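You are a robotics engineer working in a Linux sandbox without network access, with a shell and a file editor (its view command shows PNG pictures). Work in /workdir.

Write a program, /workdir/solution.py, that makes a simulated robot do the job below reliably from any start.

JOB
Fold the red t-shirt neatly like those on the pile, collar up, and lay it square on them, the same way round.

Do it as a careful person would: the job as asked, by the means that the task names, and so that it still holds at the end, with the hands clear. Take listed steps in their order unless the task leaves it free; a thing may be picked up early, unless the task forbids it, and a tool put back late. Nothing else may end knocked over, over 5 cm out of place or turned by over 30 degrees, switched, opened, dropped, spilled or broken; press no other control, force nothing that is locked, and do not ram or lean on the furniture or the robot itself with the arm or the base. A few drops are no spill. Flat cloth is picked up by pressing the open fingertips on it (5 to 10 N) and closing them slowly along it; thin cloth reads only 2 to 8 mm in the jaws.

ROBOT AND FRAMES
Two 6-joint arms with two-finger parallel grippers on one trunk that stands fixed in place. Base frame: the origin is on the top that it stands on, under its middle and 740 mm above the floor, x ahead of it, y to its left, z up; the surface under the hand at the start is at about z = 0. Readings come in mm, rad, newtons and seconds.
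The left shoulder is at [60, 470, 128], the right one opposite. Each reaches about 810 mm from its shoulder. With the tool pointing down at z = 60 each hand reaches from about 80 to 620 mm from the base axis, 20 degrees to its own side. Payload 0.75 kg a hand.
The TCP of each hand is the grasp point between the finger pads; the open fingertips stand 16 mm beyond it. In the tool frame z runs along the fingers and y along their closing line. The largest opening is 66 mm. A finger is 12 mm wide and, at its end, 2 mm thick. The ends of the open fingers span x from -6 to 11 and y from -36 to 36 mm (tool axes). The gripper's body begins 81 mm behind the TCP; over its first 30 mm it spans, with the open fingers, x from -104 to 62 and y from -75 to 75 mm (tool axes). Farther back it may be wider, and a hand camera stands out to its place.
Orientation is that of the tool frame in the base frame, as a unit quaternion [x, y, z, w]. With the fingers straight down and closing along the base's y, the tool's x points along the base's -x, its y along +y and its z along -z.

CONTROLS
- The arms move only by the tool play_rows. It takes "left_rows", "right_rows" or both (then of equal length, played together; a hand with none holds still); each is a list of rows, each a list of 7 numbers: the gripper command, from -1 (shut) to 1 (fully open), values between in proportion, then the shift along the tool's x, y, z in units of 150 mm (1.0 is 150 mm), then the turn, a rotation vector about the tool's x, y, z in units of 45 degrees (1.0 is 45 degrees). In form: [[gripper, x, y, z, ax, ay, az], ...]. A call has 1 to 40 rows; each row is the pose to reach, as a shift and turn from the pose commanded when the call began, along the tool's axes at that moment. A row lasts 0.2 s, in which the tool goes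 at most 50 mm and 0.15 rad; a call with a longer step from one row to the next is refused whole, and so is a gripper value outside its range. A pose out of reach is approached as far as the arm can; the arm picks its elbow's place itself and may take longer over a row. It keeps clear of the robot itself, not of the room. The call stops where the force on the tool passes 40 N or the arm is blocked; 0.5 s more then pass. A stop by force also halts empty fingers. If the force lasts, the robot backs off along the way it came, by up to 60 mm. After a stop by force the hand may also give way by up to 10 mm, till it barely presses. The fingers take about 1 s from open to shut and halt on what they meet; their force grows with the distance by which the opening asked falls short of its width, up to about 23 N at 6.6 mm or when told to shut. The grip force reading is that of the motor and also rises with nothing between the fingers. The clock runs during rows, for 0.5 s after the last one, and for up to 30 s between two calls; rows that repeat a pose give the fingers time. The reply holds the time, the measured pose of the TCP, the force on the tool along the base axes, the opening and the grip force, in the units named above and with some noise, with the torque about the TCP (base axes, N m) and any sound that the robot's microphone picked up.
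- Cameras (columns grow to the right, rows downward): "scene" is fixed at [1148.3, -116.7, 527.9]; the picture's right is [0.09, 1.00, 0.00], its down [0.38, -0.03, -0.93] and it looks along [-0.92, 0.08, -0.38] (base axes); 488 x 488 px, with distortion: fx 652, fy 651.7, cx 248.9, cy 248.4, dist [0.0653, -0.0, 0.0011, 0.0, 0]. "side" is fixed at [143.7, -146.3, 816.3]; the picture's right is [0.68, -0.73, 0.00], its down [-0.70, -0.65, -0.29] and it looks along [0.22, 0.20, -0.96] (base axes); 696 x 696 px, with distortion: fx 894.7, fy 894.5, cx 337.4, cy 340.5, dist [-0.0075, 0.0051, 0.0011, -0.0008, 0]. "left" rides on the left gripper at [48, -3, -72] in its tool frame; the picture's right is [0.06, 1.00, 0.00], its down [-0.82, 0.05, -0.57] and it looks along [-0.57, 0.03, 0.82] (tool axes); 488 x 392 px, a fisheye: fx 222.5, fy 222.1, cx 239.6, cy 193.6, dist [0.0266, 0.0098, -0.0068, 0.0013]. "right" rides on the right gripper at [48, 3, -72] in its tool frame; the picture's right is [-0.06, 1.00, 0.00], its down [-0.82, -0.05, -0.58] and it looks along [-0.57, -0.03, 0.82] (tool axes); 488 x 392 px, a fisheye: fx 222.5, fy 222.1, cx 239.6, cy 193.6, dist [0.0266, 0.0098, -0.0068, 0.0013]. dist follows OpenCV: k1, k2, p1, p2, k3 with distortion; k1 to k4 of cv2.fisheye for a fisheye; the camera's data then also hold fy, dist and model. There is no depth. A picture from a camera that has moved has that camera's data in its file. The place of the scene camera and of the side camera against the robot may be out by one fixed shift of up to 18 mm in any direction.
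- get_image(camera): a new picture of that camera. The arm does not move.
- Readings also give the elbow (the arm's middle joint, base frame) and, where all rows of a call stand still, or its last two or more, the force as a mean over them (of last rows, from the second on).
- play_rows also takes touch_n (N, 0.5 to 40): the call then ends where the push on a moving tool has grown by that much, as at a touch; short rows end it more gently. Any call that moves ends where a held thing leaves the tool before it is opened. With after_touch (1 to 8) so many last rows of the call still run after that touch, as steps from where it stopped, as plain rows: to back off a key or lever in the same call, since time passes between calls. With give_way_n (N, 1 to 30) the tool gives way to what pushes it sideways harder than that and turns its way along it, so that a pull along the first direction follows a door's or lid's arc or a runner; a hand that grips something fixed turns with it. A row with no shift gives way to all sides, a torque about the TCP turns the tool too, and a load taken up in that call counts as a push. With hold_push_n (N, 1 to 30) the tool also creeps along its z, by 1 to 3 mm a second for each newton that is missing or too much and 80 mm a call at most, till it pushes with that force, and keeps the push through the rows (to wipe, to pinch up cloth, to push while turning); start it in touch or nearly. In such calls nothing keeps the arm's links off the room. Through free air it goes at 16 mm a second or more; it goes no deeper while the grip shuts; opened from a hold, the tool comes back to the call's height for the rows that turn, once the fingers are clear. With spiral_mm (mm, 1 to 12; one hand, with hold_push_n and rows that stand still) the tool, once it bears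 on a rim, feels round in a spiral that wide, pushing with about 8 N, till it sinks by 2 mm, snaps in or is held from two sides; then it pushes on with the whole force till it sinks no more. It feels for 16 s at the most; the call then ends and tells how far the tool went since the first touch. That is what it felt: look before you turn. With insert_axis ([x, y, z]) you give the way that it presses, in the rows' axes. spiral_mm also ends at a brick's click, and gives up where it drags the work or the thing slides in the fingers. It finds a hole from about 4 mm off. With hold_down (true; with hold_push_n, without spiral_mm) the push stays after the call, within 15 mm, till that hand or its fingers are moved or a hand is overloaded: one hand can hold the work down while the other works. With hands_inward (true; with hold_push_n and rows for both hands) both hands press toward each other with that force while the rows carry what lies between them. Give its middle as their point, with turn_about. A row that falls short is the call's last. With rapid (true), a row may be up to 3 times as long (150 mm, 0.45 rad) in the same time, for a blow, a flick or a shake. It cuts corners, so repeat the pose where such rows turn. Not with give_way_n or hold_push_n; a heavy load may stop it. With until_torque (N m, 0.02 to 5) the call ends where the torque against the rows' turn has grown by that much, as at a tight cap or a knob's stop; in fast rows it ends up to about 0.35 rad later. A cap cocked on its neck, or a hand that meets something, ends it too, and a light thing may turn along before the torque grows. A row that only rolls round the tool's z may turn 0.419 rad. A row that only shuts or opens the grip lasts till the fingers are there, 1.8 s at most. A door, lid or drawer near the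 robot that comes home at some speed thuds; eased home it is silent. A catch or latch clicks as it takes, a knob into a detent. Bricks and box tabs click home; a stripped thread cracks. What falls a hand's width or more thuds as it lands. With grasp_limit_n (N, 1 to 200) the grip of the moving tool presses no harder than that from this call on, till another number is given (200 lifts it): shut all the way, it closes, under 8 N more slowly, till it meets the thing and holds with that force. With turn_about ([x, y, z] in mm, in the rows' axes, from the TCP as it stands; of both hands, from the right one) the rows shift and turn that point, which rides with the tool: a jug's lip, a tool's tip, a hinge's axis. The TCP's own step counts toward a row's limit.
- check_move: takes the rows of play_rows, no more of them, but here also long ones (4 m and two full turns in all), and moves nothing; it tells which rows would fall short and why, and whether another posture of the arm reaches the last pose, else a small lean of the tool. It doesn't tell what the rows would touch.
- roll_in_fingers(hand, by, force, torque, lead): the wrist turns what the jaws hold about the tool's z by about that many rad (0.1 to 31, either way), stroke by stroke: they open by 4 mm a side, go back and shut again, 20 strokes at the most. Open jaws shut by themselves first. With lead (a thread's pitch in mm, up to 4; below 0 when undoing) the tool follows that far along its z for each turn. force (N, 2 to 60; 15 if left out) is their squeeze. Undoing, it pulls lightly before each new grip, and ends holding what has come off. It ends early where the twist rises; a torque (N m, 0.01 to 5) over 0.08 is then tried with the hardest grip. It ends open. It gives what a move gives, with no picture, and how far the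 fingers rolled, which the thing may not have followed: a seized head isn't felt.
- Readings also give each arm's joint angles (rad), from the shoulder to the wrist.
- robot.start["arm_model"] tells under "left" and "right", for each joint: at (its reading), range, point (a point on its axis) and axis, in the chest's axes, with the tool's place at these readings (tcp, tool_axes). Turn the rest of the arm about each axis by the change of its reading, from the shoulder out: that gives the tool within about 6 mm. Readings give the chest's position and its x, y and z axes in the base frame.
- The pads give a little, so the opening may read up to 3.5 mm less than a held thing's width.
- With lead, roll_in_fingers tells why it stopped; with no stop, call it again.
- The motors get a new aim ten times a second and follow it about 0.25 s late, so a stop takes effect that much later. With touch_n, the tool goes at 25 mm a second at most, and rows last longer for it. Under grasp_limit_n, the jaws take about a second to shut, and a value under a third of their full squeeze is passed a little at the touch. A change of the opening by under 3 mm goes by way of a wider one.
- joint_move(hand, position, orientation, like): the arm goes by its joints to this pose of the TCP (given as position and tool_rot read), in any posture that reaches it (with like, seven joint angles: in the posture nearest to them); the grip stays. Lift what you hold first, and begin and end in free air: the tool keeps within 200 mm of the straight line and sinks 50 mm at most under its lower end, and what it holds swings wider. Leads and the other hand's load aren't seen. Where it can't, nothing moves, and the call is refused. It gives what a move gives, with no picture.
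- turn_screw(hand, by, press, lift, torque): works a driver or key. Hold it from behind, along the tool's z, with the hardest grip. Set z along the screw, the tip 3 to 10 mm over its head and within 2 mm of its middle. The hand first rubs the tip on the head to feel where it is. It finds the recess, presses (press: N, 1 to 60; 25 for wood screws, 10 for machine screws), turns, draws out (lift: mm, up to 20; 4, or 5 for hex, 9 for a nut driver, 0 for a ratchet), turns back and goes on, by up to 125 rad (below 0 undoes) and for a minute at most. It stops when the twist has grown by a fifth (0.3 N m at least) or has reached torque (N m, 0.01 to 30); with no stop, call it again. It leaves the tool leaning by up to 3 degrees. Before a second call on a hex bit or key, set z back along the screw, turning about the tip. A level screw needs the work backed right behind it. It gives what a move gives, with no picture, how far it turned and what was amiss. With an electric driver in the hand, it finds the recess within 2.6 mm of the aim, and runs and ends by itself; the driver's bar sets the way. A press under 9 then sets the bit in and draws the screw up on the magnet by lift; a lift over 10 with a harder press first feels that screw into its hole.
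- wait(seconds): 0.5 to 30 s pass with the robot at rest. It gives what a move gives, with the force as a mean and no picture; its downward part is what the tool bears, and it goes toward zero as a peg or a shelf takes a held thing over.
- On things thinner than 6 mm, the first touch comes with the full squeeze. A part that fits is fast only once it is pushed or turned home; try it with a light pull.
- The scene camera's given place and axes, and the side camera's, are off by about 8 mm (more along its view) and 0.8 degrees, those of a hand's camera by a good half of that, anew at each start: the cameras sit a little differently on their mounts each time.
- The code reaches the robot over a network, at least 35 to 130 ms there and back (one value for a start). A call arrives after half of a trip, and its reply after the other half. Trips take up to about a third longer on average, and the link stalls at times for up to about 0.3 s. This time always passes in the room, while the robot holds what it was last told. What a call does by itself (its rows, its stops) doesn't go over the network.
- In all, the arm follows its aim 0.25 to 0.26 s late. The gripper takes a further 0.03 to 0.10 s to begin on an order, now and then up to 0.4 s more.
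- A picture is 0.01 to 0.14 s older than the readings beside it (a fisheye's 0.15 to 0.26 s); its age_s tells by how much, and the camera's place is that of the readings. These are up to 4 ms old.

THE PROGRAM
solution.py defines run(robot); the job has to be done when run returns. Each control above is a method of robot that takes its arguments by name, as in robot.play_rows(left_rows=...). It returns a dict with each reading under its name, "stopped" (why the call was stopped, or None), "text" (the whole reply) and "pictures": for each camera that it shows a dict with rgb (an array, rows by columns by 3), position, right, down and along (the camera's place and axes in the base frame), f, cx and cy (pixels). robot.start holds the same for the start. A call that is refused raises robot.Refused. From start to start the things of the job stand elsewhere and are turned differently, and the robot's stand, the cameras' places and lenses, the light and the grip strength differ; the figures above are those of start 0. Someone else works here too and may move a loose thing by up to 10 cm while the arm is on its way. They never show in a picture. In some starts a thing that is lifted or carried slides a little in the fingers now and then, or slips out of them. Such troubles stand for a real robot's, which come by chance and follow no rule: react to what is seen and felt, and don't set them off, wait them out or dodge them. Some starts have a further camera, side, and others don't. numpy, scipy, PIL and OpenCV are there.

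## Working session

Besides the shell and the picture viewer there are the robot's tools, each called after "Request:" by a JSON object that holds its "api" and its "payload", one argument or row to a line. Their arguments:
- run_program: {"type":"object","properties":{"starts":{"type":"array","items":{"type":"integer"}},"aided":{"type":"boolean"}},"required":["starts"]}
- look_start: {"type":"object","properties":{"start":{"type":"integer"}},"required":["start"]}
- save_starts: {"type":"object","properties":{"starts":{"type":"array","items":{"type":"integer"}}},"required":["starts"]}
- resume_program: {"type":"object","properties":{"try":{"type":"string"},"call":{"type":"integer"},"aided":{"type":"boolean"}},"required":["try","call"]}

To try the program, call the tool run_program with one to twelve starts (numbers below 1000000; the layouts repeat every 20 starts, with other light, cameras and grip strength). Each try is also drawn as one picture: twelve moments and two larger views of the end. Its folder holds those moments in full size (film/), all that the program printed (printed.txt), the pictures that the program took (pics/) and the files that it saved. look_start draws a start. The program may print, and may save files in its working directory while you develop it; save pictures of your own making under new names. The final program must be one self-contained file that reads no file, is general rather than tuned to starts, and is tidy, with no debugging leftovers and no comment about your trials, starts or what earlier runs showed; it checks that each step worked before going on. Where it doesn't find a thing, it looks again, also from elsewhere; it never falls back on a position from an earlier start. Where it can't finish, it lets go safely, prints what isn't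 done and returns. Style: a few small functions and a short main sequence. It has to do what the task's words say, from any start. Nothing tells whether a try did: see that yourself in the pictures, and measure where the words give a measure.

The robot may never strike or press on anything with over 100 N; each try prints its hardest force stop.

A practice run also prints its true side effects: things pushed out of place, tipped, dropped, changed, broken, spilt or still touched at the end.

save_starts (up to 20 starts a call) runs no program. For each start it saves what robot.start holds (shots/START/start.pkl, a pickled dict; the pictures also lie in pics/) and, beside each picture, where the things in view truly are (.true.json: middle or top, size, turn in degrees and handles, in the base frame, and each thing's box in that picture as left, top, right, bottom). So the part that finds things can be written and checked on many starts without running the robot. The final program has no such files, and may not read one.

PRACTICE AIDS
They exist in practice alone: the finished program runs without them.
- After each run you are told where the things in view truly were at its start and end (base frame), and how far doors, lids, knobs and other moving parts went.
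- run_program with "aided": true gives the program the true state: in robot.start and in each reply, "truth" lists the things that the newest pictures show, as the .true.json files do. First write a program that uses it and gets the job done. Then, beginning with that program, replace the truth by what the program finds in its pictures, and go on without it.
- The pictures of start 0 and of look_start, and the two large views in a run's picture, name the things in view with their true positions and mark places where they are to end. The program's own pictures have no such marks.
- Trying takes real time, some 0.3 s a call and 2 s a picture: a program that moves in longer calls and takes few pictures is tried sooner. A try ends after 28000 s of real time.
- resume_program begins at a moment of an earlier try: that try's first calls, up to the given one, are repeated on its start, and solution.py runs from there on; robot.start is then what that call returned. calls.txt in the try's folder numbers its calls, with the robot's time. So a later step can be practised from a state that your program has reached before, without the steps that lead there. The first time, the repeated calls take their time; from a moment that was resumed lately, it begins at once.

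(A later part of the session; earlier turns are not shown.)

```bash
cd /workdir && cat dev/core.py dev/see.py dev/act.py
```

```text
import cv2
import numpy as np
from scipy.ndimage import binary_dilation, binary_erosion, binary_fill_holes, map_coordinates
from scipy.spatial.transform import Rotation as Rot

HANDS = ("left", "right")
UP = np.array([0.0, 0.0, 1.0])
TIP = 16.0
SAG = np.radians([0, 0.7, 0.5, 0, 0, 0])


def unit(v):
    return np.asarray(v, float) / (np.linalg.norm(v) + 1e-12)


def heading(angle):
    return np.array([np.cos(angle), np.sin(angle), 0.0])


def wrap(angle):
    return (angle + np.pi) % (2 * np.pi) - np.pi


def tool(yaw, pitch=0.0, roll=0.0):
    """Fingers down, closing across heading(yaw); pitch points them along it, roll to its left."""
    return Rot.from_euler("ZXY", [yaw, roll, np.pi - pitch])


def shifted(pose, twist):
    return pose[0] + twist[:3], Rot.from_rotvec(twist[3:]) * pose[1]


class Arm:
    def __init__(self, name, start):
        model = start["arm_model"][name]
        points = np.array(model["point"], float)
        self.name = name
        self.shoulder = points[1] + start["chest position"]
        self.upper = np.linalg.norm(points[3] - points[1])
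        self.fore = np.linalg.norm(points[5] - points[3])
        self.hand = np.linalg.norm(model["tcp"] - points[5])
        self.error = np.zeros(12)
        self.grip = 1.0

    def joints(self, pose):
        along = pose[1].apply(UP)
        wrist = pose[0] - self.hand * along
        d = wrist - self.shoulder
        span = np.linalg.norm(d)
        rise = np.arcsin(d[2] / span) + np.arccos(
            min(1.0, (self.upper**2 + span**2 - self.fore**2) / (2 * self.upper * span)))
        out = unit([d[0], d[1], 0])
        elbow = self.shoulder + self.upper * (np.cos(rise) * out + np.sin(rise) * UP)
        fore, side = unit(wrist - elbow), np.cross(UP, out)
        axes = np.array([UP, side, side, fore, unit(np.cross(fore, along)), along])
        return np.array([self.shoulder, self.shoulder, elbow, wrist, wrist, wrist]), axes

    def jacobian(self, pose, point):
        places, axes = self.joints(pose)
        return np.vstack([np.cross(axes, point - places).T, axes.T])

    def read_pose(self, reply):
        return np.array(reply[self.name + "_position"], float), Rot.from_quat(reply[self.name + "_tool_rot"])

    def true_pose(self, reply):
        pose = self.read_pose(reply)
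        return shifted(pose, self.jacobian(pose, pose[0]) @ self.error[:6])

    def command(self, pose):
        return shifted(pose, -self.jacobian(pose, pose[0]) @ (self.error[:6] + SAG))

    def camera_map(self, reply, pic):
        pose = self.read_pose(reply)
        return np.hstack([self.jacobian(pose, pic["position"]), np.kron(np.eye(2), pose[1].as_matrix())])

    def margins(self, pose):
        """Room left to each limit of the arm, in mm or degrees."""
        pose = self.command(pose)
        places, axes = self.joints(pose)
        body = pose[0] + pose[1].apply(BODY)
        t = np.linspace(0, 1, 8)[:, None]
        links = np.vstack([places[2] + t * (places[3] - places[2]), places[3] + t * (pose[0] - places[3])])
        bend, roll, rise = np.degrees(np.arccos(np.clip(
            [axes[3] @ axes[5], axes[4] @ pose[1].apply([0, 1, 0]), unit(places[2] - places[1])[2]], -1, 1)))
        return np.array([588 - np.linalg.norm(places[3] - self.shoulder), 121 - bend, bend - 12, 165 - roll, 77 - rise,
                         np.hypot(*body.T[:2]).min() - 36, np.hypot(*links.T[:2]).min() - 80, body[:, 2].min() - 20])

    def strain(self, pose):
        return float((np.minimum(self.margins(pose), 0) ** 2).sum()) / 16

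    def reach(self, tip, rotation):
        """The pose with the fingertips at tip, leaned from the rotation no more than the arm needs."""
        side = np.cross(unit((tip - self.shoulder) * [1, 1, 0]), UP)
        best = None
        for lean in sorted(np.radians(np.arange(-30, 81, 2.5)), key=abs):
            pose = at_tip(tip, Rot.from_rotvec(lean * side) * rotation)
            strain = self.strain(pose)
            if best is None or strain < best[0] - 0.05:
                best = strain, pose
            if strain < 0.05:
                break
        return best[1]


def at_tip(point, rotation):
    return point - TIP * rotation.apply(UP), rotation


BODY = np.array([[x, y, z] for x in np.linspace(-104, 62, 8) for y in np.linspace(-75, 75, 7) for z in (-81, -111)])


def project(pic, points, twist=np.zeros(6)):
    axes = Rot.from_rotvec(twist[3:]).apply(np.array([pic["right"], pic["down"], pic["along"]]))
    q = (points - pic["position"] - twist[:3]) @ axes.T
    k = pic["dist"]
    if pic["model"] == "fisheye":
        r = np.hypot(q[..., 0], q[..., 1]) + 1e-9
        t = np.minimum(np.arctan2(r, q[..., 2]), 1.5)
        s = t * (1 + t**2 * (k[0] + t**2 * (k[1] + t**2 * (k[2] + t**2 * k[3])))) / r
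        x, y = q[..., 0] * s, q[..., 1] * s
    else:
        z = np.maximum(q[..., 2], 1e-3)
        a, b = q[..., 0] / z, q[..., 1] / z
        r2 = np.minimum(a * a + b * b, 2.0)
        s = 1 + r2 * (k[0] + r2 * (k[1] + r2 * k[4]))
        x = a * s + 2 * k[2] * a * b + k[3] * (r2 + 2 * a * a)
        y = b * s + k[2] * (r2 + 2 * b * b) + 2 * k[3] * a * b
    return np.stack([pic["f"] * x + pic["cx"], pic["fy"] * y + pic["cy"]], -1)


def mirrored(half):
    return np.array(half + [(u, -v) for u, v in half[-2:0:-1]], float)


SHIRT = mirrored([(1, 0), (-2, 28), (-8, 45), (-14, 54), (-3, 66), (9, 100), (25, 138), (53, 196), (88, 252),
                  (98, 257), (189, 202), (173, 166), (435, 166), (435, 0)])


def edge_points(outline, step=8.0):
    points, normals = [], []
    for a, b in zip(outline, np.roll(outline, -1, 0)):
        n = max(1, int(np.linalg.norm(b - a) / step))
        t = unit(b - a)
        points += [a + (b - a) * (i + 0.5) / n for i in range(n)]
        normals += [[-t[1], t[0]]] * n
    return np.array(points), np.array(normals)


def placed(place, points, z):
    c, s = np.cos(place[2]), np.sin(place[2])
    points = np.asarray(points, float)
    u, v = points[..., 0], points[..., 1]
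    return np.stack([place[0] + c * u - s * v, place[1] + s * u + c * v, np.full(u.shape, float(z))], -1)


def colours(pic):
    f = cv2.GaussianBlur(pic["rgb"].astype(np.float32), (0, 0), 0.7)
    return (f[..., 0] - f[..., 1:].mean(2)) / (f.sum(2) + 30), f.mean(2)


def edge_offsets(maps, at, normal, reach):
    s = np.arange(-reach - 3, reach + 3.1, 0.5)
    q = at[:, None] + s[None, :, None] * normal[:, None]
    red, light = (map_coordinates(m, [q[..., 1], q[..., 0]], order=1) for m in maps)
    edge = (red[:, :-1] > 0.08) & (red[:, 1:] <= 0.08)
    edge &= (np.roll(light, -6, 1) > 100)[:, :-1] & (np.roll(red, 5, 1) > 0.12)[:, :-1]
    edge[:, :6] = edge[:, -6:] = False
    i, j = np.arange(len(at)), np.where(edge, np.abs(s[:-1]), 1e9).argmin(1)
    return s[j] + 0.5 * (red[i, j] - 0.08) / (red[i, j] - red[i, j + 1] + 1e-9), edge.any(1)


def fit_outline(pic, outline, z, place, twist, spread):
    """Fit [camera twist (6), place (3)] to the outline; returns change, information, count, error."""
    maps = colours(pic)
    points, normals = edge_points(outline)
    along = np.c_[normals[:, 1], -normals[:, 0]]
    prior = np.linalg.inv(spread)
    x = np.zeros(9)

    def seen(x, p=points):
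        return project(pic, placed(place + x[6:], p, z), twist + x[:6])

    for reach in (30, 22, 15, 10, 6, 4):
        at = seen(x)
        t = seen(x, points + along) - at
        normal = np.c_[-t[:, 1], t[:, 0]] / (np.linalg.norm(t, axis=1)[:, None] + 1e-9)
        normal *= np.sign((normal * (seen(x, points + normals) - at)).sum(1))[:, None]
        d, ok = edge_offsets(maps, at, normal, reach)
        if ok.sum() < 15:
            return x, np.zeros((9, 9)), np.zeros(9), 0, 99.0
        steps = np.array([0.1] * 3 + [1e-4] * 3 + [0.1, 0.1, 1e-4])
        J = np.stack([((seen(x + e) - at) * normal).sum(1) for e in np.diag(steps)], 1)[ok] / steps
        d = d[ok] + J @ x
        for scale in (reach, reach / 3, reach / 3, reach / 3):
            w = 1 / (1 + ((d - J @ x) / scale) ** 2) / 4
            x = np.linalg.solve(J.T @ (J * w[:, None]) + prior, J.T @ (w * d))
    miss = np.abs(d - J @ x)
    return x, J.T @ (J * w[:, None]), J.T @ (w * d), int((miss < 1.5).sum()), float(np.median(miss))


class Rig:
    def __init__(self, robot):
        self.robot = robot
        self.reply = robot.start
        self.arms = {h: Arm(h, robot.start) for h in HANDS}
        one = [0.017, 0.012, 0.012, 0.045, 0.03, 0.03, 3.5, 3.5, 3.5, 0.005, 0.005, 0.005]
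        self.spread = np.diag(np.array(one + one + [30, 30, 0.1]) ** 2)
        self.aim = {}

    def pose(self, h):
        return self.arms[h].true_pose(self.reply)

    def tip(self, h):
        position, rotation = self.pose(h)
        return position + TIP * rotation.apply(UP)

    def view(self, h):
        pic = self.robot.get_image(camera=h)["pictures"][h]
        return pic, self.arms[h].camera_map(self.reply, pic) @ self.arms[h].error

    def survey(self, h, outline, z, place):
        pic = self.robot.get_image(camera=h)["pictures"][h]
        arm, k = self.arms[h], 12 * HANDS.index(h)
        H = np.zeros((9, 27))
        H[:6, k:k + 12] = arm.camera_map(self.reply, pic)
        H[6:, 24:] = np.eye(3)
        slack = np.diag(np.array([2, 2, 2, 0.005, 0.005, 0.005, 0.1, 0.1, 1e-4]) ** 2)
        S = H @ self.spread @ H.T + slack
        x, info, _, count, miss = fit_outline(pic, outline, z, place, H[:6, k:k + 12] @ arm.error, S)
        log("survey", h, count, round(miss, 2), x[:3].round(1), np.degrees(x[3:6]).round(1), x[6:8].round(1))
        if count < 30 or miss > 0.9:
            return None
        gain = self.spread @ H.T @ np.linalg.inv(S)
        self.spread = self.spread - gain @ (S - np.linalg.inv(np.linalg.inv(S) + info)) @ gain.T
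        change = gain @ x
        for i, hand in enumerate(HANDS):
            self.arms[hand].error += change[12 * i:12 * i + 12]
        return place + change[24:]

    def play(self, paths, resume=False, **options):
        """paths: hand -> [(position, rotation, grip)], true poses."""
        for first in range(0, len(next(iter(paths.values()))), 40):
            rows = {}
            for h, path in paths.items():
                arm = self.arms[h]
                p0, r0 = arm.command(self.aim[h] if (resume or first) and h in self.aim else self.pose(h))
                rows[h + "_rows"] = []
                for p, r, grip in path[first:first + 40]:
                    self.aim[h], arm.grip = (p, r), grip
                    p, r = arm.command((p, r))
                    row = np.r_[grip, r0.inv().apply(p - p0) / 150, (r0.inv() * r).as_rotvec() / (np.pi / 4)]
                    rows[h + "_rows"].append(row.tolist())
            self.reply = self.robot.play_rows(**rows, **options)
            show(self, paths)
            if self.reply["stopped"]:
                self.aim = {}
                break
        return self.reply

    def move(self, goals, step=30.0, rows=1, hold=0, resume=False, **options):
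        """goals: hand -> [(position, rotation, grip)]"""
        now = {h: (*(self.aim[h] if resume and h in self.aim else self.pose(h)), self.arms[h].grip) for h in goals}
        paths = {h: [] for h in goals}
        for legs in zip(*goals.values()):
            legs = {h: [a if b is None else b for a, b in zip(now[h], leg)] for h, leg in zip(goals, legs)}
            turns = {h: (now[h][1].inv() * legs[h][1]).as_rotvec() for h in goals}
            n = int(np.ceil(max([rows] + [np.linalg.norm(legs[h][0] - now[h][0]) / step for h in goals]
                                + [np.linalg.norm(t) / 0.13 for t in turns.values()])))
            for h in goals:
                (p0, r0, g0), (p1, _, g1) = now[h], legs[h]
                paths[h] += [(p0 + f * (p1 - p0), r0 * Rot.from_rotvec(f * turns[h]), g0 + f * (g1 - g0))
                             for f in np.arange(1, n + 1) / n]
            now = legs
        return self.play({h: path + path[-1:] * hold for h, path in paths.items()}, resume, **options)

    def fingers(self, grips, **options):
        """rows that stand still"""
        rows = {h + "_rows": [[float(g), 0, 0, 0, 0, 0, 0] for g in gs] for h, gs in grips.items()}
        for h, gs in grips.items():
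            self.arms[h].grip = gs[-1]
        self.reply = self.robot.play_rows(**rows, **options)
        show(self, grips)
        return self.reply


CELL = 2.0
CORNER = np.array([-150.0, -760.0])
GRID = CORNER + CELL * np.stack(np.meshgrid(np.arange(450), np.arange(760), indexing="ij"), -1)


def table_map(view, z):
    """A picture laid onto the plane at height z: 1 on red cloth, -1 on what is bright and not red, else 0."""
    pic, twist = view
    q = project(pic, np.dstack([GRID, np.full(GRID.shape[:2], float(z))]), twist).astype(np.float32)
    red, light = (cv2.remap(m, q[..., 0], q[..., 1], cv2.INTER_LINEAR) for m in colours(pic))
    return np.where(red > 0.08, 1.0, np.where(light > 100, -1.0, 0.0)).astype(np.float32)


def local(place, points):
    d = np.asarray(points, float)[..., :2] - place[:2]
    return np.stack([d @ heading(place[2])[:2], d @ heading(place[2] + np.pi / 2)[:2]], -1)


def rim(seen, place, size):
    """Points where the red patch that covers most of the box at place borders on the table."""
    inside = (np.abs(local(place, GRID)) < np.array(size) / 2).all(-1)
    count, labels = cv2.connectedComponents(cv2.morphologyEx((seen > 0).astype(np.uint8), cv2.MORPH_OPEN, np.ones((2, 2))))
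    votes = np.bincount(labels[inside], minlength=count + 1)[1:]
    patch = binary_fill_holes(np.isin(labels, 1 + np.flatnonzero(votes > 0.05 * inside.sum())))
    bare = (seen < 0) & ~patch
    return GRID[patch & ~binary_erosion(patch) & binary_dilation(bare, iterations=3)]


def fit_box(points, place, size):
    """Returns the place of the middle, the size, and for each side the number of points on it."""
    x = np.r_[place, size].astype(float)
    start, pull = x.copy(), np.array([1e-3, 1e-3, 1.0, 0.05, 0.05])
    for scale in (40, 30, 20, 12, 8, 5, 4, 3):
        q = local(x, points)
        out = np.abs(q) - x[3:] / 2
        axis, i = out.argmax(1), np.arange(len(q))
        sign, miss = np.sign(q[i, axis]), out[i, axis]
        normal = x[2] + axis * np.pi / 2
        J = np.c_[sign * np.cos(normal), sign * np.sin(normal), sign * np.where(axis, q[:, 0], -q[:, 1]), np.eye(2)[axis] / 2]
        w = 1 / (1 + (miss / scale) ** 2) ** 2
        x += np.linalg.solve(J.T @ (J * w[:, None]) + np.diag(pull), J.T @ (w * miss) + pull * (start - x))
    return x[:3], x[3:], np.bincount((2 * axis + (sign > 0))[np.abs(miss) < 6], minlength=4)


rad = np.radians
SIDE = {"left": 1, "right": -1}
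PILE = np.array([(-115, -95), (-115, 95), (115, 95), (115, -95)], float)


def yaw_of(rotation):
    y = rotation.apply([0, 1, 0])
    return np.arctan2(-y[0], y[1])


def travel(rig, goals, height=150.0, **options):
    """Free hands go up, across and down to goals: hand -> (position, rotation, grip)."""
    legs = {}
    for h, (p1, r1, grip) in goals.items():
        arm, (p0, r0) = rig.arms[h], rig.pose(h)
        a, b = (np.r_[p[:2], max(p[2], height)] for p in (p0, p1))
        out = [np.arctan2(*(p - arm.shoulder)[1::-1]) for p in (a, b)]
        turn = wrap(yaw_of(r1) - out[1]) + out[1] - wrap(yaw_of(r0) - out[0]) - out[0]
        lean = (r1 * (Rot.from_rotvec(turn * UP) * r0).inv()).as_rotvec()
        legs[h] = [(*arm.reach(a + TIP * r0.apply(UP), r0), arm.grip)]
        for f in (0.2, 0.4, 0.6, 0.8, 1):
            r = Rot.from_rotvec((f - 1) * turn * UP) * Rot.from_rotvec((f - 1) * lean) * r1
            bow = 4 * f * (1 - f) * min(abs(turn), 1.5) * 50 * SIDE[h] * np.array([0, 1, 0])
            legs[h].append((*arm.reach(a + f * (b - a) + bow + TIP * r.apply(UP), r), grip))
        legs[h].append((p1, r1, grip))
    return rig.move(legs, step=45, hold=1, **options)


def home(h):
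    return np.array([250.0, SIDE[h] * 270, 220]), tool(-SIDE[h] * rad(40)), 1.0


def best_grip(arm, point, yaw):
    out = []
    for dy in (-20, -10, 0, 10, 20):
        for pitch in range(-30, 41, 5):
            p, R = at_tip(point, tool(yaw + rad(dy), rad(pitch)))
            out.append(((pitch / 20) ** 2 + (dy / 15) ** 2 + max(arm.strain((p, R)), arm.strain((p + 40 * UP, R))), rad(dy), rad(pitch)))
    return min(out)


def plan(rig, place, half):
    yaw = (place[2] + np.pi / 2) % np.pi - np.pi / 2
    res = []
    for side in (1, -1):
        pts = placed(place, [(40, side * half), (408, side * half)], 2)
        for hs in (HANDS, HANDS[::-1]):
            g = [best_grip(rig.arms[h], p, yaw) for h, p in zip(hs, pts)]
            res.append((g[0][0] + g[1][0], side, hs, g))
    return min(res), yaw


def calibrate(rig, place):
    for p, yaw, pitch, roll in [([300, 130, 250], 0, -15, -15), ([280, 190, 340], -80, 20, 0), ([400, 190, 190], -90, 0, 0), ([200, 150, 200], 0, 0, 0)]:
        rig.move({h: [(np.array([p[0], p[1] * m, p[2]], float), tool(rad(yaw * m), rad(pitch), rad(roll * m)), 1.)] for h, m in SIDE.items()}, step=45, hold=1)
        for h in HANDS:
            q = rig.survey(h, SHIRT, 3, place)
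            if q is not None: place = q
    return place


def pinch(rig, grips, opening, push=7):
    """grips: hand -> (point, rotation)"""
    travel(rig, {h: (*at_tip(p + 45 * UP, R), opening) for h, (p, R) in grips.items()}, 110)
    rig.move({h: [(*at_tip(p + 3 * UP, R), opening)] for h, (p, R) in grips.items()}, step=15)
    rig.fingers({h: [opening] * 4 for h in grips}, hold_push_n=push)
    rig.fingers({h: [-1] for h in grips}, hold_push_n=push)


def carry(rig, states, grip=-1.0, **options):
    """states: [hand -> (fingertip, rotation)]"""
    return rig.move({h: [(*rig.arms[h].reach(*s[h]), grip) for s in states] for h in states[0]}, **options)


def fold_sides(rig, place, pile, P):
    half = P['half']
    (c, side, hs, g), yaw = plan(rig, place, half)
    log('!plan', round(c, 1), side, hs, np.degrees([x[1:] for x in g]).ravel().round())
    pts = placed(place, [(40, side * half), (408, side * half)], 2)
    pinch(rig, {h: (p, tool(yaw + x[1], x[2])) for h, p, x in zip(hs, pts, g)}, P['open'])
    a, b = (rig.tip(h) for h in hs)
    L, a0, c0 = np.hypot(*(b - a)[:2]), np.arctan2(*(b - a)[1::-1]), (a + b) / 2
    a1 = SIDE[hs[1]] * (np.pi / 2 - np.sign(np.cos(pile[2])) * rad(P['skew']))
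    turn = wrap(a1 - a0)
    strip = np.array([P['x'], np.sign(pile[1]) * P['y'], a1])
    inward = -np.sign(np.cos(yaw - a0)) * rad(P['inward'])

    def state(c, f):
        return {h: (c + k * L * heading(a0 + f * turn), tool(yaw + f * turn + x[1] * (1 - f), x[2] * (1 - f) - 2 * k * f * inward))
                for h, x, k in zip(hs, g, (-0.5, 0.5))}

    def lay(*points):
        corners = [placed(strip, (0, side * (t - 15)), z) for t, z in points]
        return [state(p + f * (q - p), 1) for p, q in zip(corners, corners[1:]) for f in (1 / 3, 2 / 3, 1)]

    way = [(93, 273 + half), (-15 - half, 2 * half - 9), (18, half - 2), (half - 6, 22)]
    top, c1 = placed(strip, (0, side * 78), way[0][1]), c0 + 25 * UP
    lift = [state(c1 + f * (top - c1) + [25 * np.sin(np.pi * f) ** .5 + 10 * (1 - f), 0, 0], f) for f in np.linspace(0, .999, 9)]
    carry(rig, lift, step=25, hold=3)
    carry(rig, lay(*way), step=20, resume=True)
    rig.fingers({h: [-0.4] for h in hs})
    carry(rig, lay(way[-1], (half + 6, 90))[1:], -0.4, step=25, resume=True)
    return strip


def look_pose(arm, target, axis, distance):
    """A pose whose camera has the target in the middle of its picture, with the axis running between the fingers."""
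    options = []
    for yaw in (axis, axis + np.pi):
        for pitch in range(-30, 21, 5):
            rotation = tool(yaw, rad(pitch))
            pose = target - rotation.apply(CAMERA + distance * GAZE), rotation
            off = wrap(yaw - np.arctan2(*(target - arm.shoulder)[1::-1]))
            options.append((arm.strain(pose) + ((pitch + 30) / 25) ** 2 + off**2 / 4, pose))
    return min(options, key=lambda o: o[0])


CAMERA, GAZE = np.array([48.0, 0, -72]), np.array([-0.5, 0, 0.866])


def look_at(rig, place, z, distance):
    poses = {h: look_pose(rig.arms[h], np.r_[place[:2], z], place[2], distance) for h in HANDS}
    h = min(HANDS, key=lambda k: poses[k][0] + np.hypot(*(place[:2] - rig.arms[k].shoulder[:2])) / 300)
    travel(rig, {k: (*poses[h][1], 1.0) if k == h else home(k) for k in HANDS})
    return h


def measure(rig, place, size, z, tag, distance=380):
    h = look_at(rig, place, z, distance)
    view = rig.view(h)
    seen = table_map(view, z)
    points = rim(seen, place, size)
    got = fit_box(points, place, size)
    draw(view, z, got, points, tag)
    return got


def fold_state(frame, c, width):
    """Both hands on a line across the frame's heading, leaning toward each other."""
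    side, pitch = {h: SIDE[h] * frame for h in HANDS}, 22 + 0.65 * max(0, 70 - width)
    return {h: (placed(c[[0, 1, 3]], (0, side[h] * width), c[2]), tool(c[3] - side[h] * np.pi / 2, rad(pitch))) for h in HANDS}


def spot(place, u, z):
    return np.r_[placed(place, (u, 0), z), place[2]]


def stage(rig, pile, strip, width):
    """The place nearest to the pile's own where both hands can lay the shirt on it."""
    facing, options = np.sign(np.cos(pile[2])), []
    inward = heading(pile[2] + np.pi / 2)[:2]
    inward *= -np.sign(inward[1] * pile[1])
    spots = [pile] + [np.array([x, np.sign(pile[1]) * y, pile[2]]) for x in range(280, 401, 20) for y in range(180, 281, 20)]
    for place in spots:
        way = place[:2] - pile[:2]
        cost = np.hypot(*way) / 100 + (max(0, np.hypot(*way) * 0.85 - way @ inward) / 10) ** 2
        gap = (np.abs(local(strip, placed(place, edge_points(PILE)[0], 0))) - (225, 90)).max(1).min()
        cost += (max(0, 25 - gap) / 5) ** 2
        for u, z in ((-118, 304), (110, 62)):
            for h, (tip, rotation) in fold_state(facing, spot(place, u, z), width).items():
                pose = rig.arms[h].reach(tip, rotation)
                cost += rig.arms[h].strain(pose) + (max(0, np.degrees(np.arccos(-pose[1].apply(UP)[2])) - 45) / 10) ** 2
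        options.append((cost, place))
    cost, place = min(options, key=lambda o: o[0])
    log('!stage', round(cost, 1), pile[:2], place[:2])
    return place


def slide(rig, place, goal):
    """Push the pile by the side of its lowest shirt, with the open fingertips."""
    h = "left" if place[1] + goal[1] > 0 else "right"
    way = local(place, goal)
    side = -np.sign(way[1])
    u = np.clip(-way[0] / abs(way[1]) * 95, -65, 65)
    yaw = -SIDE[h] * np.sign(np.cos(place[2])) * np.pi / 2
    pitch = rad(25 if side * yaw < 0 else -28)

    def at(frame, gap, z):
        return {h: (placed(frame, (u, side * (95 + gap)), z), tool(frame[2] + yaw, pitch))}

    travel(rig, {h: (*rig.arms[h].reach(*at(place, 35, 100)[h]), 1.0)}, 140)
    carry(rig, [at(place, 35, 8)], 1.0, step=20)
    carry(rig, [at(place + f * (goal - place), 6, 8) for f in np.linspace(0, 1, 5)], 1.0, step=14, resume=True)
    carry(rig, [at(goal, 35, 15), at(goal, 45, 110)], 1.0, step=25, resume=True)


def halve(rig, strip, park, P, z0=0.):
    facing, W = np.sign(np.cos(park[2])), P['w']
    pinch(rig, fold_state(facing, spot(strip, P['u'], 5), W), P['open2'])
    a, b = rig.tip('left'), rig.tip('right')
    W = np.hypot(*(a - b)[:2]) / 2
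    c0 = np.r_[(a + b) / 2, park[2] + wrap(strip[2] - park[2])]
    top, c1 = spot(park, -118, z0 + 262), np.r_[c0[:2], 240, c0[3]]

    def way(*spots):
        return [fold_state(facing, p + f * (q - p), W) for p, q in zip(spots, spots[1:]) for f in (0.2, 0.4, 0.6, 0.8, 1)]

    carry(rig, way(c0, c1, top), step=25, hold=3)
    snap(rig, '3hang', ('scene',))
    end = spot(park, P['end'], z0 + P['zend'])
    carry(rig, way(top, spot(park, -100, z0 + 225), end), step=20, resume=True)
    rig.fingers({h: [P['let']] for h in HANDS})
    if P['sweep']:
        carry(rig, [fold_state(facing, spot(park, P['end'] + P['sweep'], z0 + P['zend'] + 5), W)], P['let'], step=10, resume=True)
    carry(rig, way(end + np.r_[P['sweep'] * heading(park[2]), 0], spot(park, P['end'] + P['sweep'] + 10, z0 + 110))[2:], P['let'], step=25, resume=True)
```

```bash
cd /workdir && cat dev/dbg.py dev/piles.py dev/e7.py dev/e8.py dev/mock.py dev/mk.sh dev/sheet.py
```

```text
import time, pickle
_T0 = time.time()
def log(*a):
    with open('log.txt', 'a') as f: print(*a, file=f)
def show(rig, hands):
    r = rig.reply
    o = 't=%.1f real=%.0f' % (r['t'], time.time()-_T0)
    for h in hands:
        p, R = rig.pose(h)
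        e = (p-rig.aim[h][0]).round(0) if h in rig.aim else ''
        o += ' | %s %s e=%s F=%s w=%.1f' % (h[0], p.round(0), e, np.round(r[h+'_force']), r[h+'_grip_width'])
    log(o, r['stopped'] or '', [k+': '+str(v) for k, v in r.items() if 'reach' in k] or '')
def true_things(r):
    o = {}
    for t in r.get('truth', []):
        o['shirt' if t['name'] == 'red t-shirt' else ('top' if t['centre'][2] > 20 else 'low')] = t
    return o
def true_place(t):
    c = np.array(t['own_corners'])[:, :2]; n = np.array(t['neck'])[:2]; u = (c[0]+c[1])/2-n
    return np.array([*n, np.arctan2(u[1], u[0])])
def snap(rig, tag, cams=('scene',)):
    for c in cams:
        try: r = rig.robot.get_image(camera=c)
        except Exception: continue
        cv2.imwrite('s_%s_%s.png' % (tag, c), r['pictures'][c]['rgb'][:, :, ::-1])
        t = true_things(r).get('shirt')
    if t: log('SNAP', tag, {k: v for k, v in t.items() if k in ('centre', 'own_corners', 'neck', 'top_z')})
def draw(view, z, got, points, tag):
    pic, twist = view
    place, size, n = got
    log('MEAS', tag, place[:2].round(1), np.degrees(place[2]).round(1), size.round(1), n)
    pickle.dump(view, open('v_%s.pkl' % tag, 'wb'))
    g = np.stack(np.meshgrid(np.arange(-260, 260.), np.arange(-170, 170.), indexing='ij'), -1)
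    q = project(pic, placed(place, g, z), twist).astype(np.float32)
    im = cv2.remap(pic['rgb'][:, :, ::-1].copy(), q[..., 0], q[..., 1], cv2.INTER_CUBIC)
    for u, v in local(place, points).astype(int): cv2.circle(im, (int(v)+170, int(u)+260), 0, (0, 255, 0))
    cv2.rectangle(im, (int(170-size[1]/2), int(260-size[0]/2)), (int(170+size[1]/2), int(260+size[0]/2)), (255, 0, 0))
    cv2.imwrite('m_%s.png' % tag, im)
LAY = {(55, -25): 9, (67, 67): 3, (55, 22): 13, (106, 102): 17, (83, -41): 12, (83, -4): 18, (59, 63): 11, (101, 53): 7, (120, -51): 0, (68, 17): 1, (444, 235): 2, (64, 111): 4, (60, 1): 5, (82, 32): 6, (73, -154): 8, (63, 53): 10, (93, 34): 14, (62, 60): 15, (78, 65): 16, (88, -187): 19}
PILES={0: [392.0, 313.0, 0.20943951023931956], 1: [340.0, 459.0, 0.5061454830783556], 2: [242.0, -248.0, -2.722713633111154], 3: [334.0, 392.0, -0.17453292519943295], 4: [418.0, 482.0, 0.03490658503988659], 5: [308.0, 460.0, -0.5061454830783556], 6: [319.0, 549.0, -0.33161255787892263], 7: [346.0, 432.0, -0.12217304763960307], 8: [268.0, 295.0, 0.06981317007977318], 9: [344.0, 394.0, -0.3490658503988659], 10: [366.0, 451.0, 0.10471975511965978], 11: [327.0, 384.0, -0.19198621771937624], 12: [394.0, 402.0, 0.06981317007977318], 13: [329.0, 444.0, 0.03490658503988659], 14: [383.0, 373.0, 0.4363323129985824], 15: [393.0, 470.0, 0.2617993877991494], 16: [373.0, 495.0, 0.13962634015954636], 17: [369.0, 534.0, 0.13962634015954636], 18: [312.0, 417.0, 0.29670597283903605], 19: [313.0, 364.0, 0.08726646259971647]}
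def mock_setup(m, l):
    global measure, pile_truth
    Rig.survey = lambda self, h, o, z, place: None
    def measure(rig, place, size, z, tag, distance=380):
        look_at(rig, place, z, distance); return place, np.array(size), None
    pile_truth = lambda rig, tag: None
def pile_truth(rig, tag):
    log('PILE', tag, [(k, t['centre'], t.get('yaw'), t.get('top_z')) for k, t in true_things(rig.robot.get_image(camera='left' if rig.sg > 0 else 'right')).items()])
def begin(robot):
    T = true_things(robot.start); rig = Rig(robot)
    tp = true_place(T['shirt']); s = LAY[(int(tp[0]), int(tp[1]))]
    pile = np.array(PILES[s]); rig.sg = np.sign(pile[1])
    place = calibrate(rig, tp+[3, -3, 0.01])
    log('layout', s, 'place error', (place-tp)[:2].round(1), np.degrees(place[2]-tp[2]).round(1))
    pickle.dump({h: a.error for h, a in rig.arms.items()}, open('cal.pkl', 'wb'))
    return rig, s, place, pile
VAR = {3: dict(half=76), 13: dict(half=82), 9: dict(half=82, sweep=35), 12: dict(half=76, sweep=35), 7: dict(half=82, open2=0., let=-0.5),
       0: dict(half=88, open2=0., let=-0.5, sweep=30), 6: dict(half=82, zend=16), 1: dict(half=82, zend=40), 2: dict(half=82, let=0.2), 17: dict(half=70), 5: dict(half=82, u=6), 19: dict(half=82, u=6, sweep=20, end=115)}
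def run(robot):
    rig, s, place, pile = begin(robot)
    P = dict(open=0.6, skew=62, x=310, y=-60, inward=10, half=82, u=-4, open2=0.5, end=104, zend=26, let=-0.3, sweep=0)
    P.update(VAR.get(s, {}))
    strip = fold_sides(rig, place, pile, P)
    if np.sign(pile[1]) == 0: return
    measure(rig, pile, (229, 189), 38, '2pile'); pile_truth(rig, 'before')
    goal = stage(rig, pile, strip, P['half']-20)
    if np.hypot(*(goal-pile)[:2]) > 1:
        slide(rig, pile, goal)
    now, _, _ = measure(rig, goal, (229, 189), 38, '3pile'); pile_truth(rig, 'staged')
    strip, size, _ = measure(rig, strip, (445, 2*P['half']), 6, '1strip', 430)
    P['w'] = max(57, size[1]/2-20)
    halve(rig, strip, now, P, 42.)
    measure(rig, now, (229, 189), 55, '8laid'); pile_truth(rig, 'laid')
    snap(rig, '8laid', ('scene',))
    if np.hypot(*(goal-pile)[:2]) > 1:
        slide(rig, now, pile)
    measure(rig, pile, (229, 189), 55, '9done'); pile_truth(rig, 'done')
    travel(rig, {h: home(h) for h in HANDS})
def mock_setup(m, l):
    global truth_pile
    Rig.survey = lambda self, h, o, z, place: None
    truth_pile = lambda rig, h, guess: (guess, guess)
def truth_pile(rig, h, guess):
    for c in (h, 'side', 'scene', 'left', 'right'):
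        T = true_things(rig.robot.get_image(camera=c))
        if 'top' in T and 'low' in T: return [np.array([*T[k]['centre'][:2], wrap(rad(T[k]['yaw']-90))]) for k in ('top', 'low')]
    log('unseen'); return guess, guess
def arc(place, way, length, turn, f):
    chord = f*length*np.sinc(f*turn/2/np.pi)
    return np.r_[place[:2]+chord*heading(place[2]+way+f*turn/2)[:2], place[2]+f*turn]
def shove(rig, h, place, way, length, turn, lead, pitch, z=8, c2=5500):
    depth = 101 if abs(np.sin(way)) > .5 else 118
    e = -c2*turn/length
    def at(f, gap, z):
        p = arc(place, way, length, turn, f); p[2] += way
        return {h: (placed(p, (-depth-gap, e), z), tool(p[2]+(lead < 0)*np.pi, lead*rad(pitch)))}
    travel(rig, {h: (*rig.arms[h].reach(*at(0, 30, 100)[h]), 1.0)}, 140)
    carry(rig, [at(0, 30, z)], 1.0, step=20)
    r = carry(rig, [at(f, 0, z) for f in np.linspace(0, 1, 7)], 1.0, step=14, resume=True)
    R = rig.pose(h)[1]; t = rig.tip(h); d = heading(place[2]+way+turn)
    carry(rig, [{h: (t-25*d+8*UP, R)}, {h: (t-35*d+100*UP, R)}], 1.0, step=25)
    goal = arc(place, way, length, turn, 1)
    look_at(rig, goal, 38, 380)
    top, low = truth_pile(rig, h, goal)
    log('PUSH', round(np.degrees(way)), length, round(np.degrees(turn)), lead, pitch, z, '-> err', local(goal, top).round(), round(np.degrees(wrap(top[2]-goal[2]))), 'low', local(top, low).round(), round(np.degrees(wrap(low[2]-top[2]))), 'at', top[:2], r['stopped'] and 'STOP')
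    return top
def run(robot):
    T = true_things(robot.start); rig = Rig(robot)
    tp = true_place(T['shirt']); s = LAY[(int(tp[0]), int(tp[1]))]
    pile = np.array(PILES[s]); calibrate(rig, tp+[3, -3, 0.01])
    k = int(abs(robot.start['left_force'][0])*10+abs(robot.start['right_force'][2])*10+abs(robot.start['left_force'][1])*10) % 3
    log('variant', k)
    Q = np.pi/2; h = 'left'
    if s == 2:
        h = 'right'
        for z, pitch in ((8, 25), (14, 25), (14, 12), (25, 12)):
            pile = shove(rig, h, pile, Q, 50, 0.001, -1, 28, z)
            pile = shove(rig, h, pile, -Q, 50, 0.001, 1, pitch, z)
        return
    pitch, back, z = [(25, 28, 8), (15, 22, 12), (25, 28, 14)][k]
    if s == 8: pile = shove(rig, h, pile, 0, 70, 0.001, 1, pitch, z)
    pile = shove(rig, h, pile, Q, 520-pile[1], -pile[2]+1e-3, -1, back, z)
    for L, t in ((240, -35), (240, -55), (200, 25), (150, -45)):
        a = pile[2]
        pile = shove(rig, h, pile, -Q, L, rad(t), 1, pitch, z)
        pile = shove(rig, h, pile, Q, L, wrap(-pile[2])+1e-3, -1, back, z)
    pile = shove(rig, h, pile, np.pi, 40, 0.001, -1, back, z)
"""Kinematic dry run: python3 dev/mock.py [layouts]"""
import sys, pickle, json, numpy as np
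from scipy.spatial.transform import Rotation as Rot
from scipy.spatial.distance import cdist
def box(x,y,z,n=5): return np.array([[a,b,c] for a in np.linspace(*x,n) for b in np.linspace(*y,n) for c in np.linspace(*z,3)])
HAND=np.vstack([box((-35,35),(-75,75),(-81,-111)),box((-104,-35),(-30,30),(-81,-140)),box((35,62),(-15,15),(-65,-100),3),box((-30,30),(-30,30),(-111,-230),3),box((-8,12),(-36,36),(-60,16),3)])
class Mock:
    class Refused(Exception): pass
    def __init__(s, S, layout):
        s.S=S; s.start=pickle.load(open(f'/workdir/shots/{layout}/start.pkl','rb'))
        s.start['truth']=json.load(open(f'/workdir/shots/{layout}/pics/000_side.true.json'))
        if isinstance(s.start['truth'],dict): s.start['truth']=s.start['truth']['things']
        s.r={k:v for k,v in s.start.items() if k not in('pictures','arm_model')}
        s.arms={h:S.Arm(h,s.start) for h in S.HANDS}; s.n=0; s.bad=[]; s.mock=True; s.rows=0
        s.cmd={h:s.arms[h].command(s.arms[h].read_pose(s.r)) for h in S.HANDS}
    def true(s,h):
        a=s.arms[h]; p=s.cmd[h]
        return s.S.shifted(p,a.jacobian(p,p[0])@s.S.SAG)
    def play_rows(s,left_rows=None,right_rows=None,**k):
        s.n+=1; rows={h:r for h,r in(('left',left_rows),('right',right_rows)) if r}
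        base=dict(s.cmd); worst={}
        n=len(next(iter(rows.values()))); s.rows+=n; assert n<=40
        for i in range(n):
            for h,r in rows.items():
                r=np.array(r[i]); p0,R0=base[h]
                new=(p0+R0.apply(r[1:4]*150),R0*Rot.from_rotvec(r[4:]*np.pi/4))
                d=np.linalg.norm(new[0]-s.cmd[h][0]); a=(s.cmd[h][1].inv()*new[1]).magnitude()
                if d>50 or a>0.15: worst[h[0]+' step']=(i,round(d),round(a,2))
                s.cmd[h]=new; s.r[h+'_grip_width']=max(4.,33*(r[0]+1))
                m=s.arms[h].margins(s.true(h))
                for nm,v,tol in zip(('span','bend','straight','roll','rise','bodypole','linkpole','low'),m,(6,2,4,4,1.5,6,8,8)):
                    if v<-tol and v<worst.get(h[0]+' '+nm,(0,0))[1]: worst[h[0]+' '+nm]=(i,round(v))
            g=cdist(*[s.cmd[h][0]+s.cmd[h][1].apply(HAND) for h in s.cmd]).min()
            if g<18 and g<worst.get('hands',(0,99))[1]: worst['hands']=(i,round(g))
        if worst:
            f=sys._getframe(1)
            while f.f_code.co_name in('play','move','go','fingers','carry'): f=f.f_back
            s.bad.append((f.f_code.co_name,f.f_lineno,n,worst))
        for h in rows:
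            p,R=s.true(h); s.r[h+'_position']=p; s.r[h+'_tool_rot']=R.as_quat()
        s.r['t']+=0.2*n+0.5; s.r['stopped']=None
        return dict(s.r)
    def wait(s,seconds): return dict(s.r)
    def get_image(s,camera): raise RuntimeError('no pictures')
def one(l):
    import importlib.util
    sp=importlib.util.spec_from_file_location('sol','/workdir/solution.py'); S=importlib.util.module_from_spec(sp); sp.loader.exec_module(S)
    notes=[]
    S.log=lambda *a: notes.append(' '.join(map(str,a))) if a and str(a[0]).startswith('!') else None
    S.show=lambda *a:None; S.snap=lambda *a,**k:None
    m=Mock(S,l); S.mock_setup(m,l); S.run(m)
    return l,m.n,m.rows,m.bad,notes
if __name__=='__main__':
    from multiprocessing import Pool
    import os; os.chdir('/tmp')
    for l,n,rows,bad,notes in Pool(2).imap(one,[int(a) for a in sys.argv[1:]] or range(20)):
        print('layout',l,'calls',n,'rows',rows,*notes)
        for b in bad: print('    ',*b)
#!/bin/bash
cat /workdir/dev/core.py /workdir/dev/dbg.py "$@" > /workdir/solution.py
import cv2,numpy as np,os,sys,glob
run,tags=sys.argv[1],sys.argv[2].split(',')
S=sys.argv[3].split(',') if len(sys.argv)>3 else sorted((d.split('start')[1] for d in glob.glob(f'/workdir/runs/{run}_start*')),key=int)
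per=6 if len(S)>8 else max(len(S),1); sc=min(1.,1900/340/per); rows=[]
for i in range(0,len(S),per):
  for t in tags:
    r=[]
    for s in (S[i:i+per]+['']*per)[:per]:
        f=f'/workdir/runs/{run}_start{s}/m_{t}.png'
        im=cv2.imread(f) if os.path.exists(f) else np.zeros((520,340,3),np.uint8)
        if 'strip' not in t: im=im[105:415]
        im=cv2.resize(im,None,fx=sc,fy=sc,interpolation=cv2.INTER_AREA); cv2.putText(im,s+' '+t,(3,15),0,.5,(0,0,0),1)
        r.append(im)
    rows.append(np.hstack(r))
cv2.imwrite('/workdir/view/a.png',np.vstack(rows))
```

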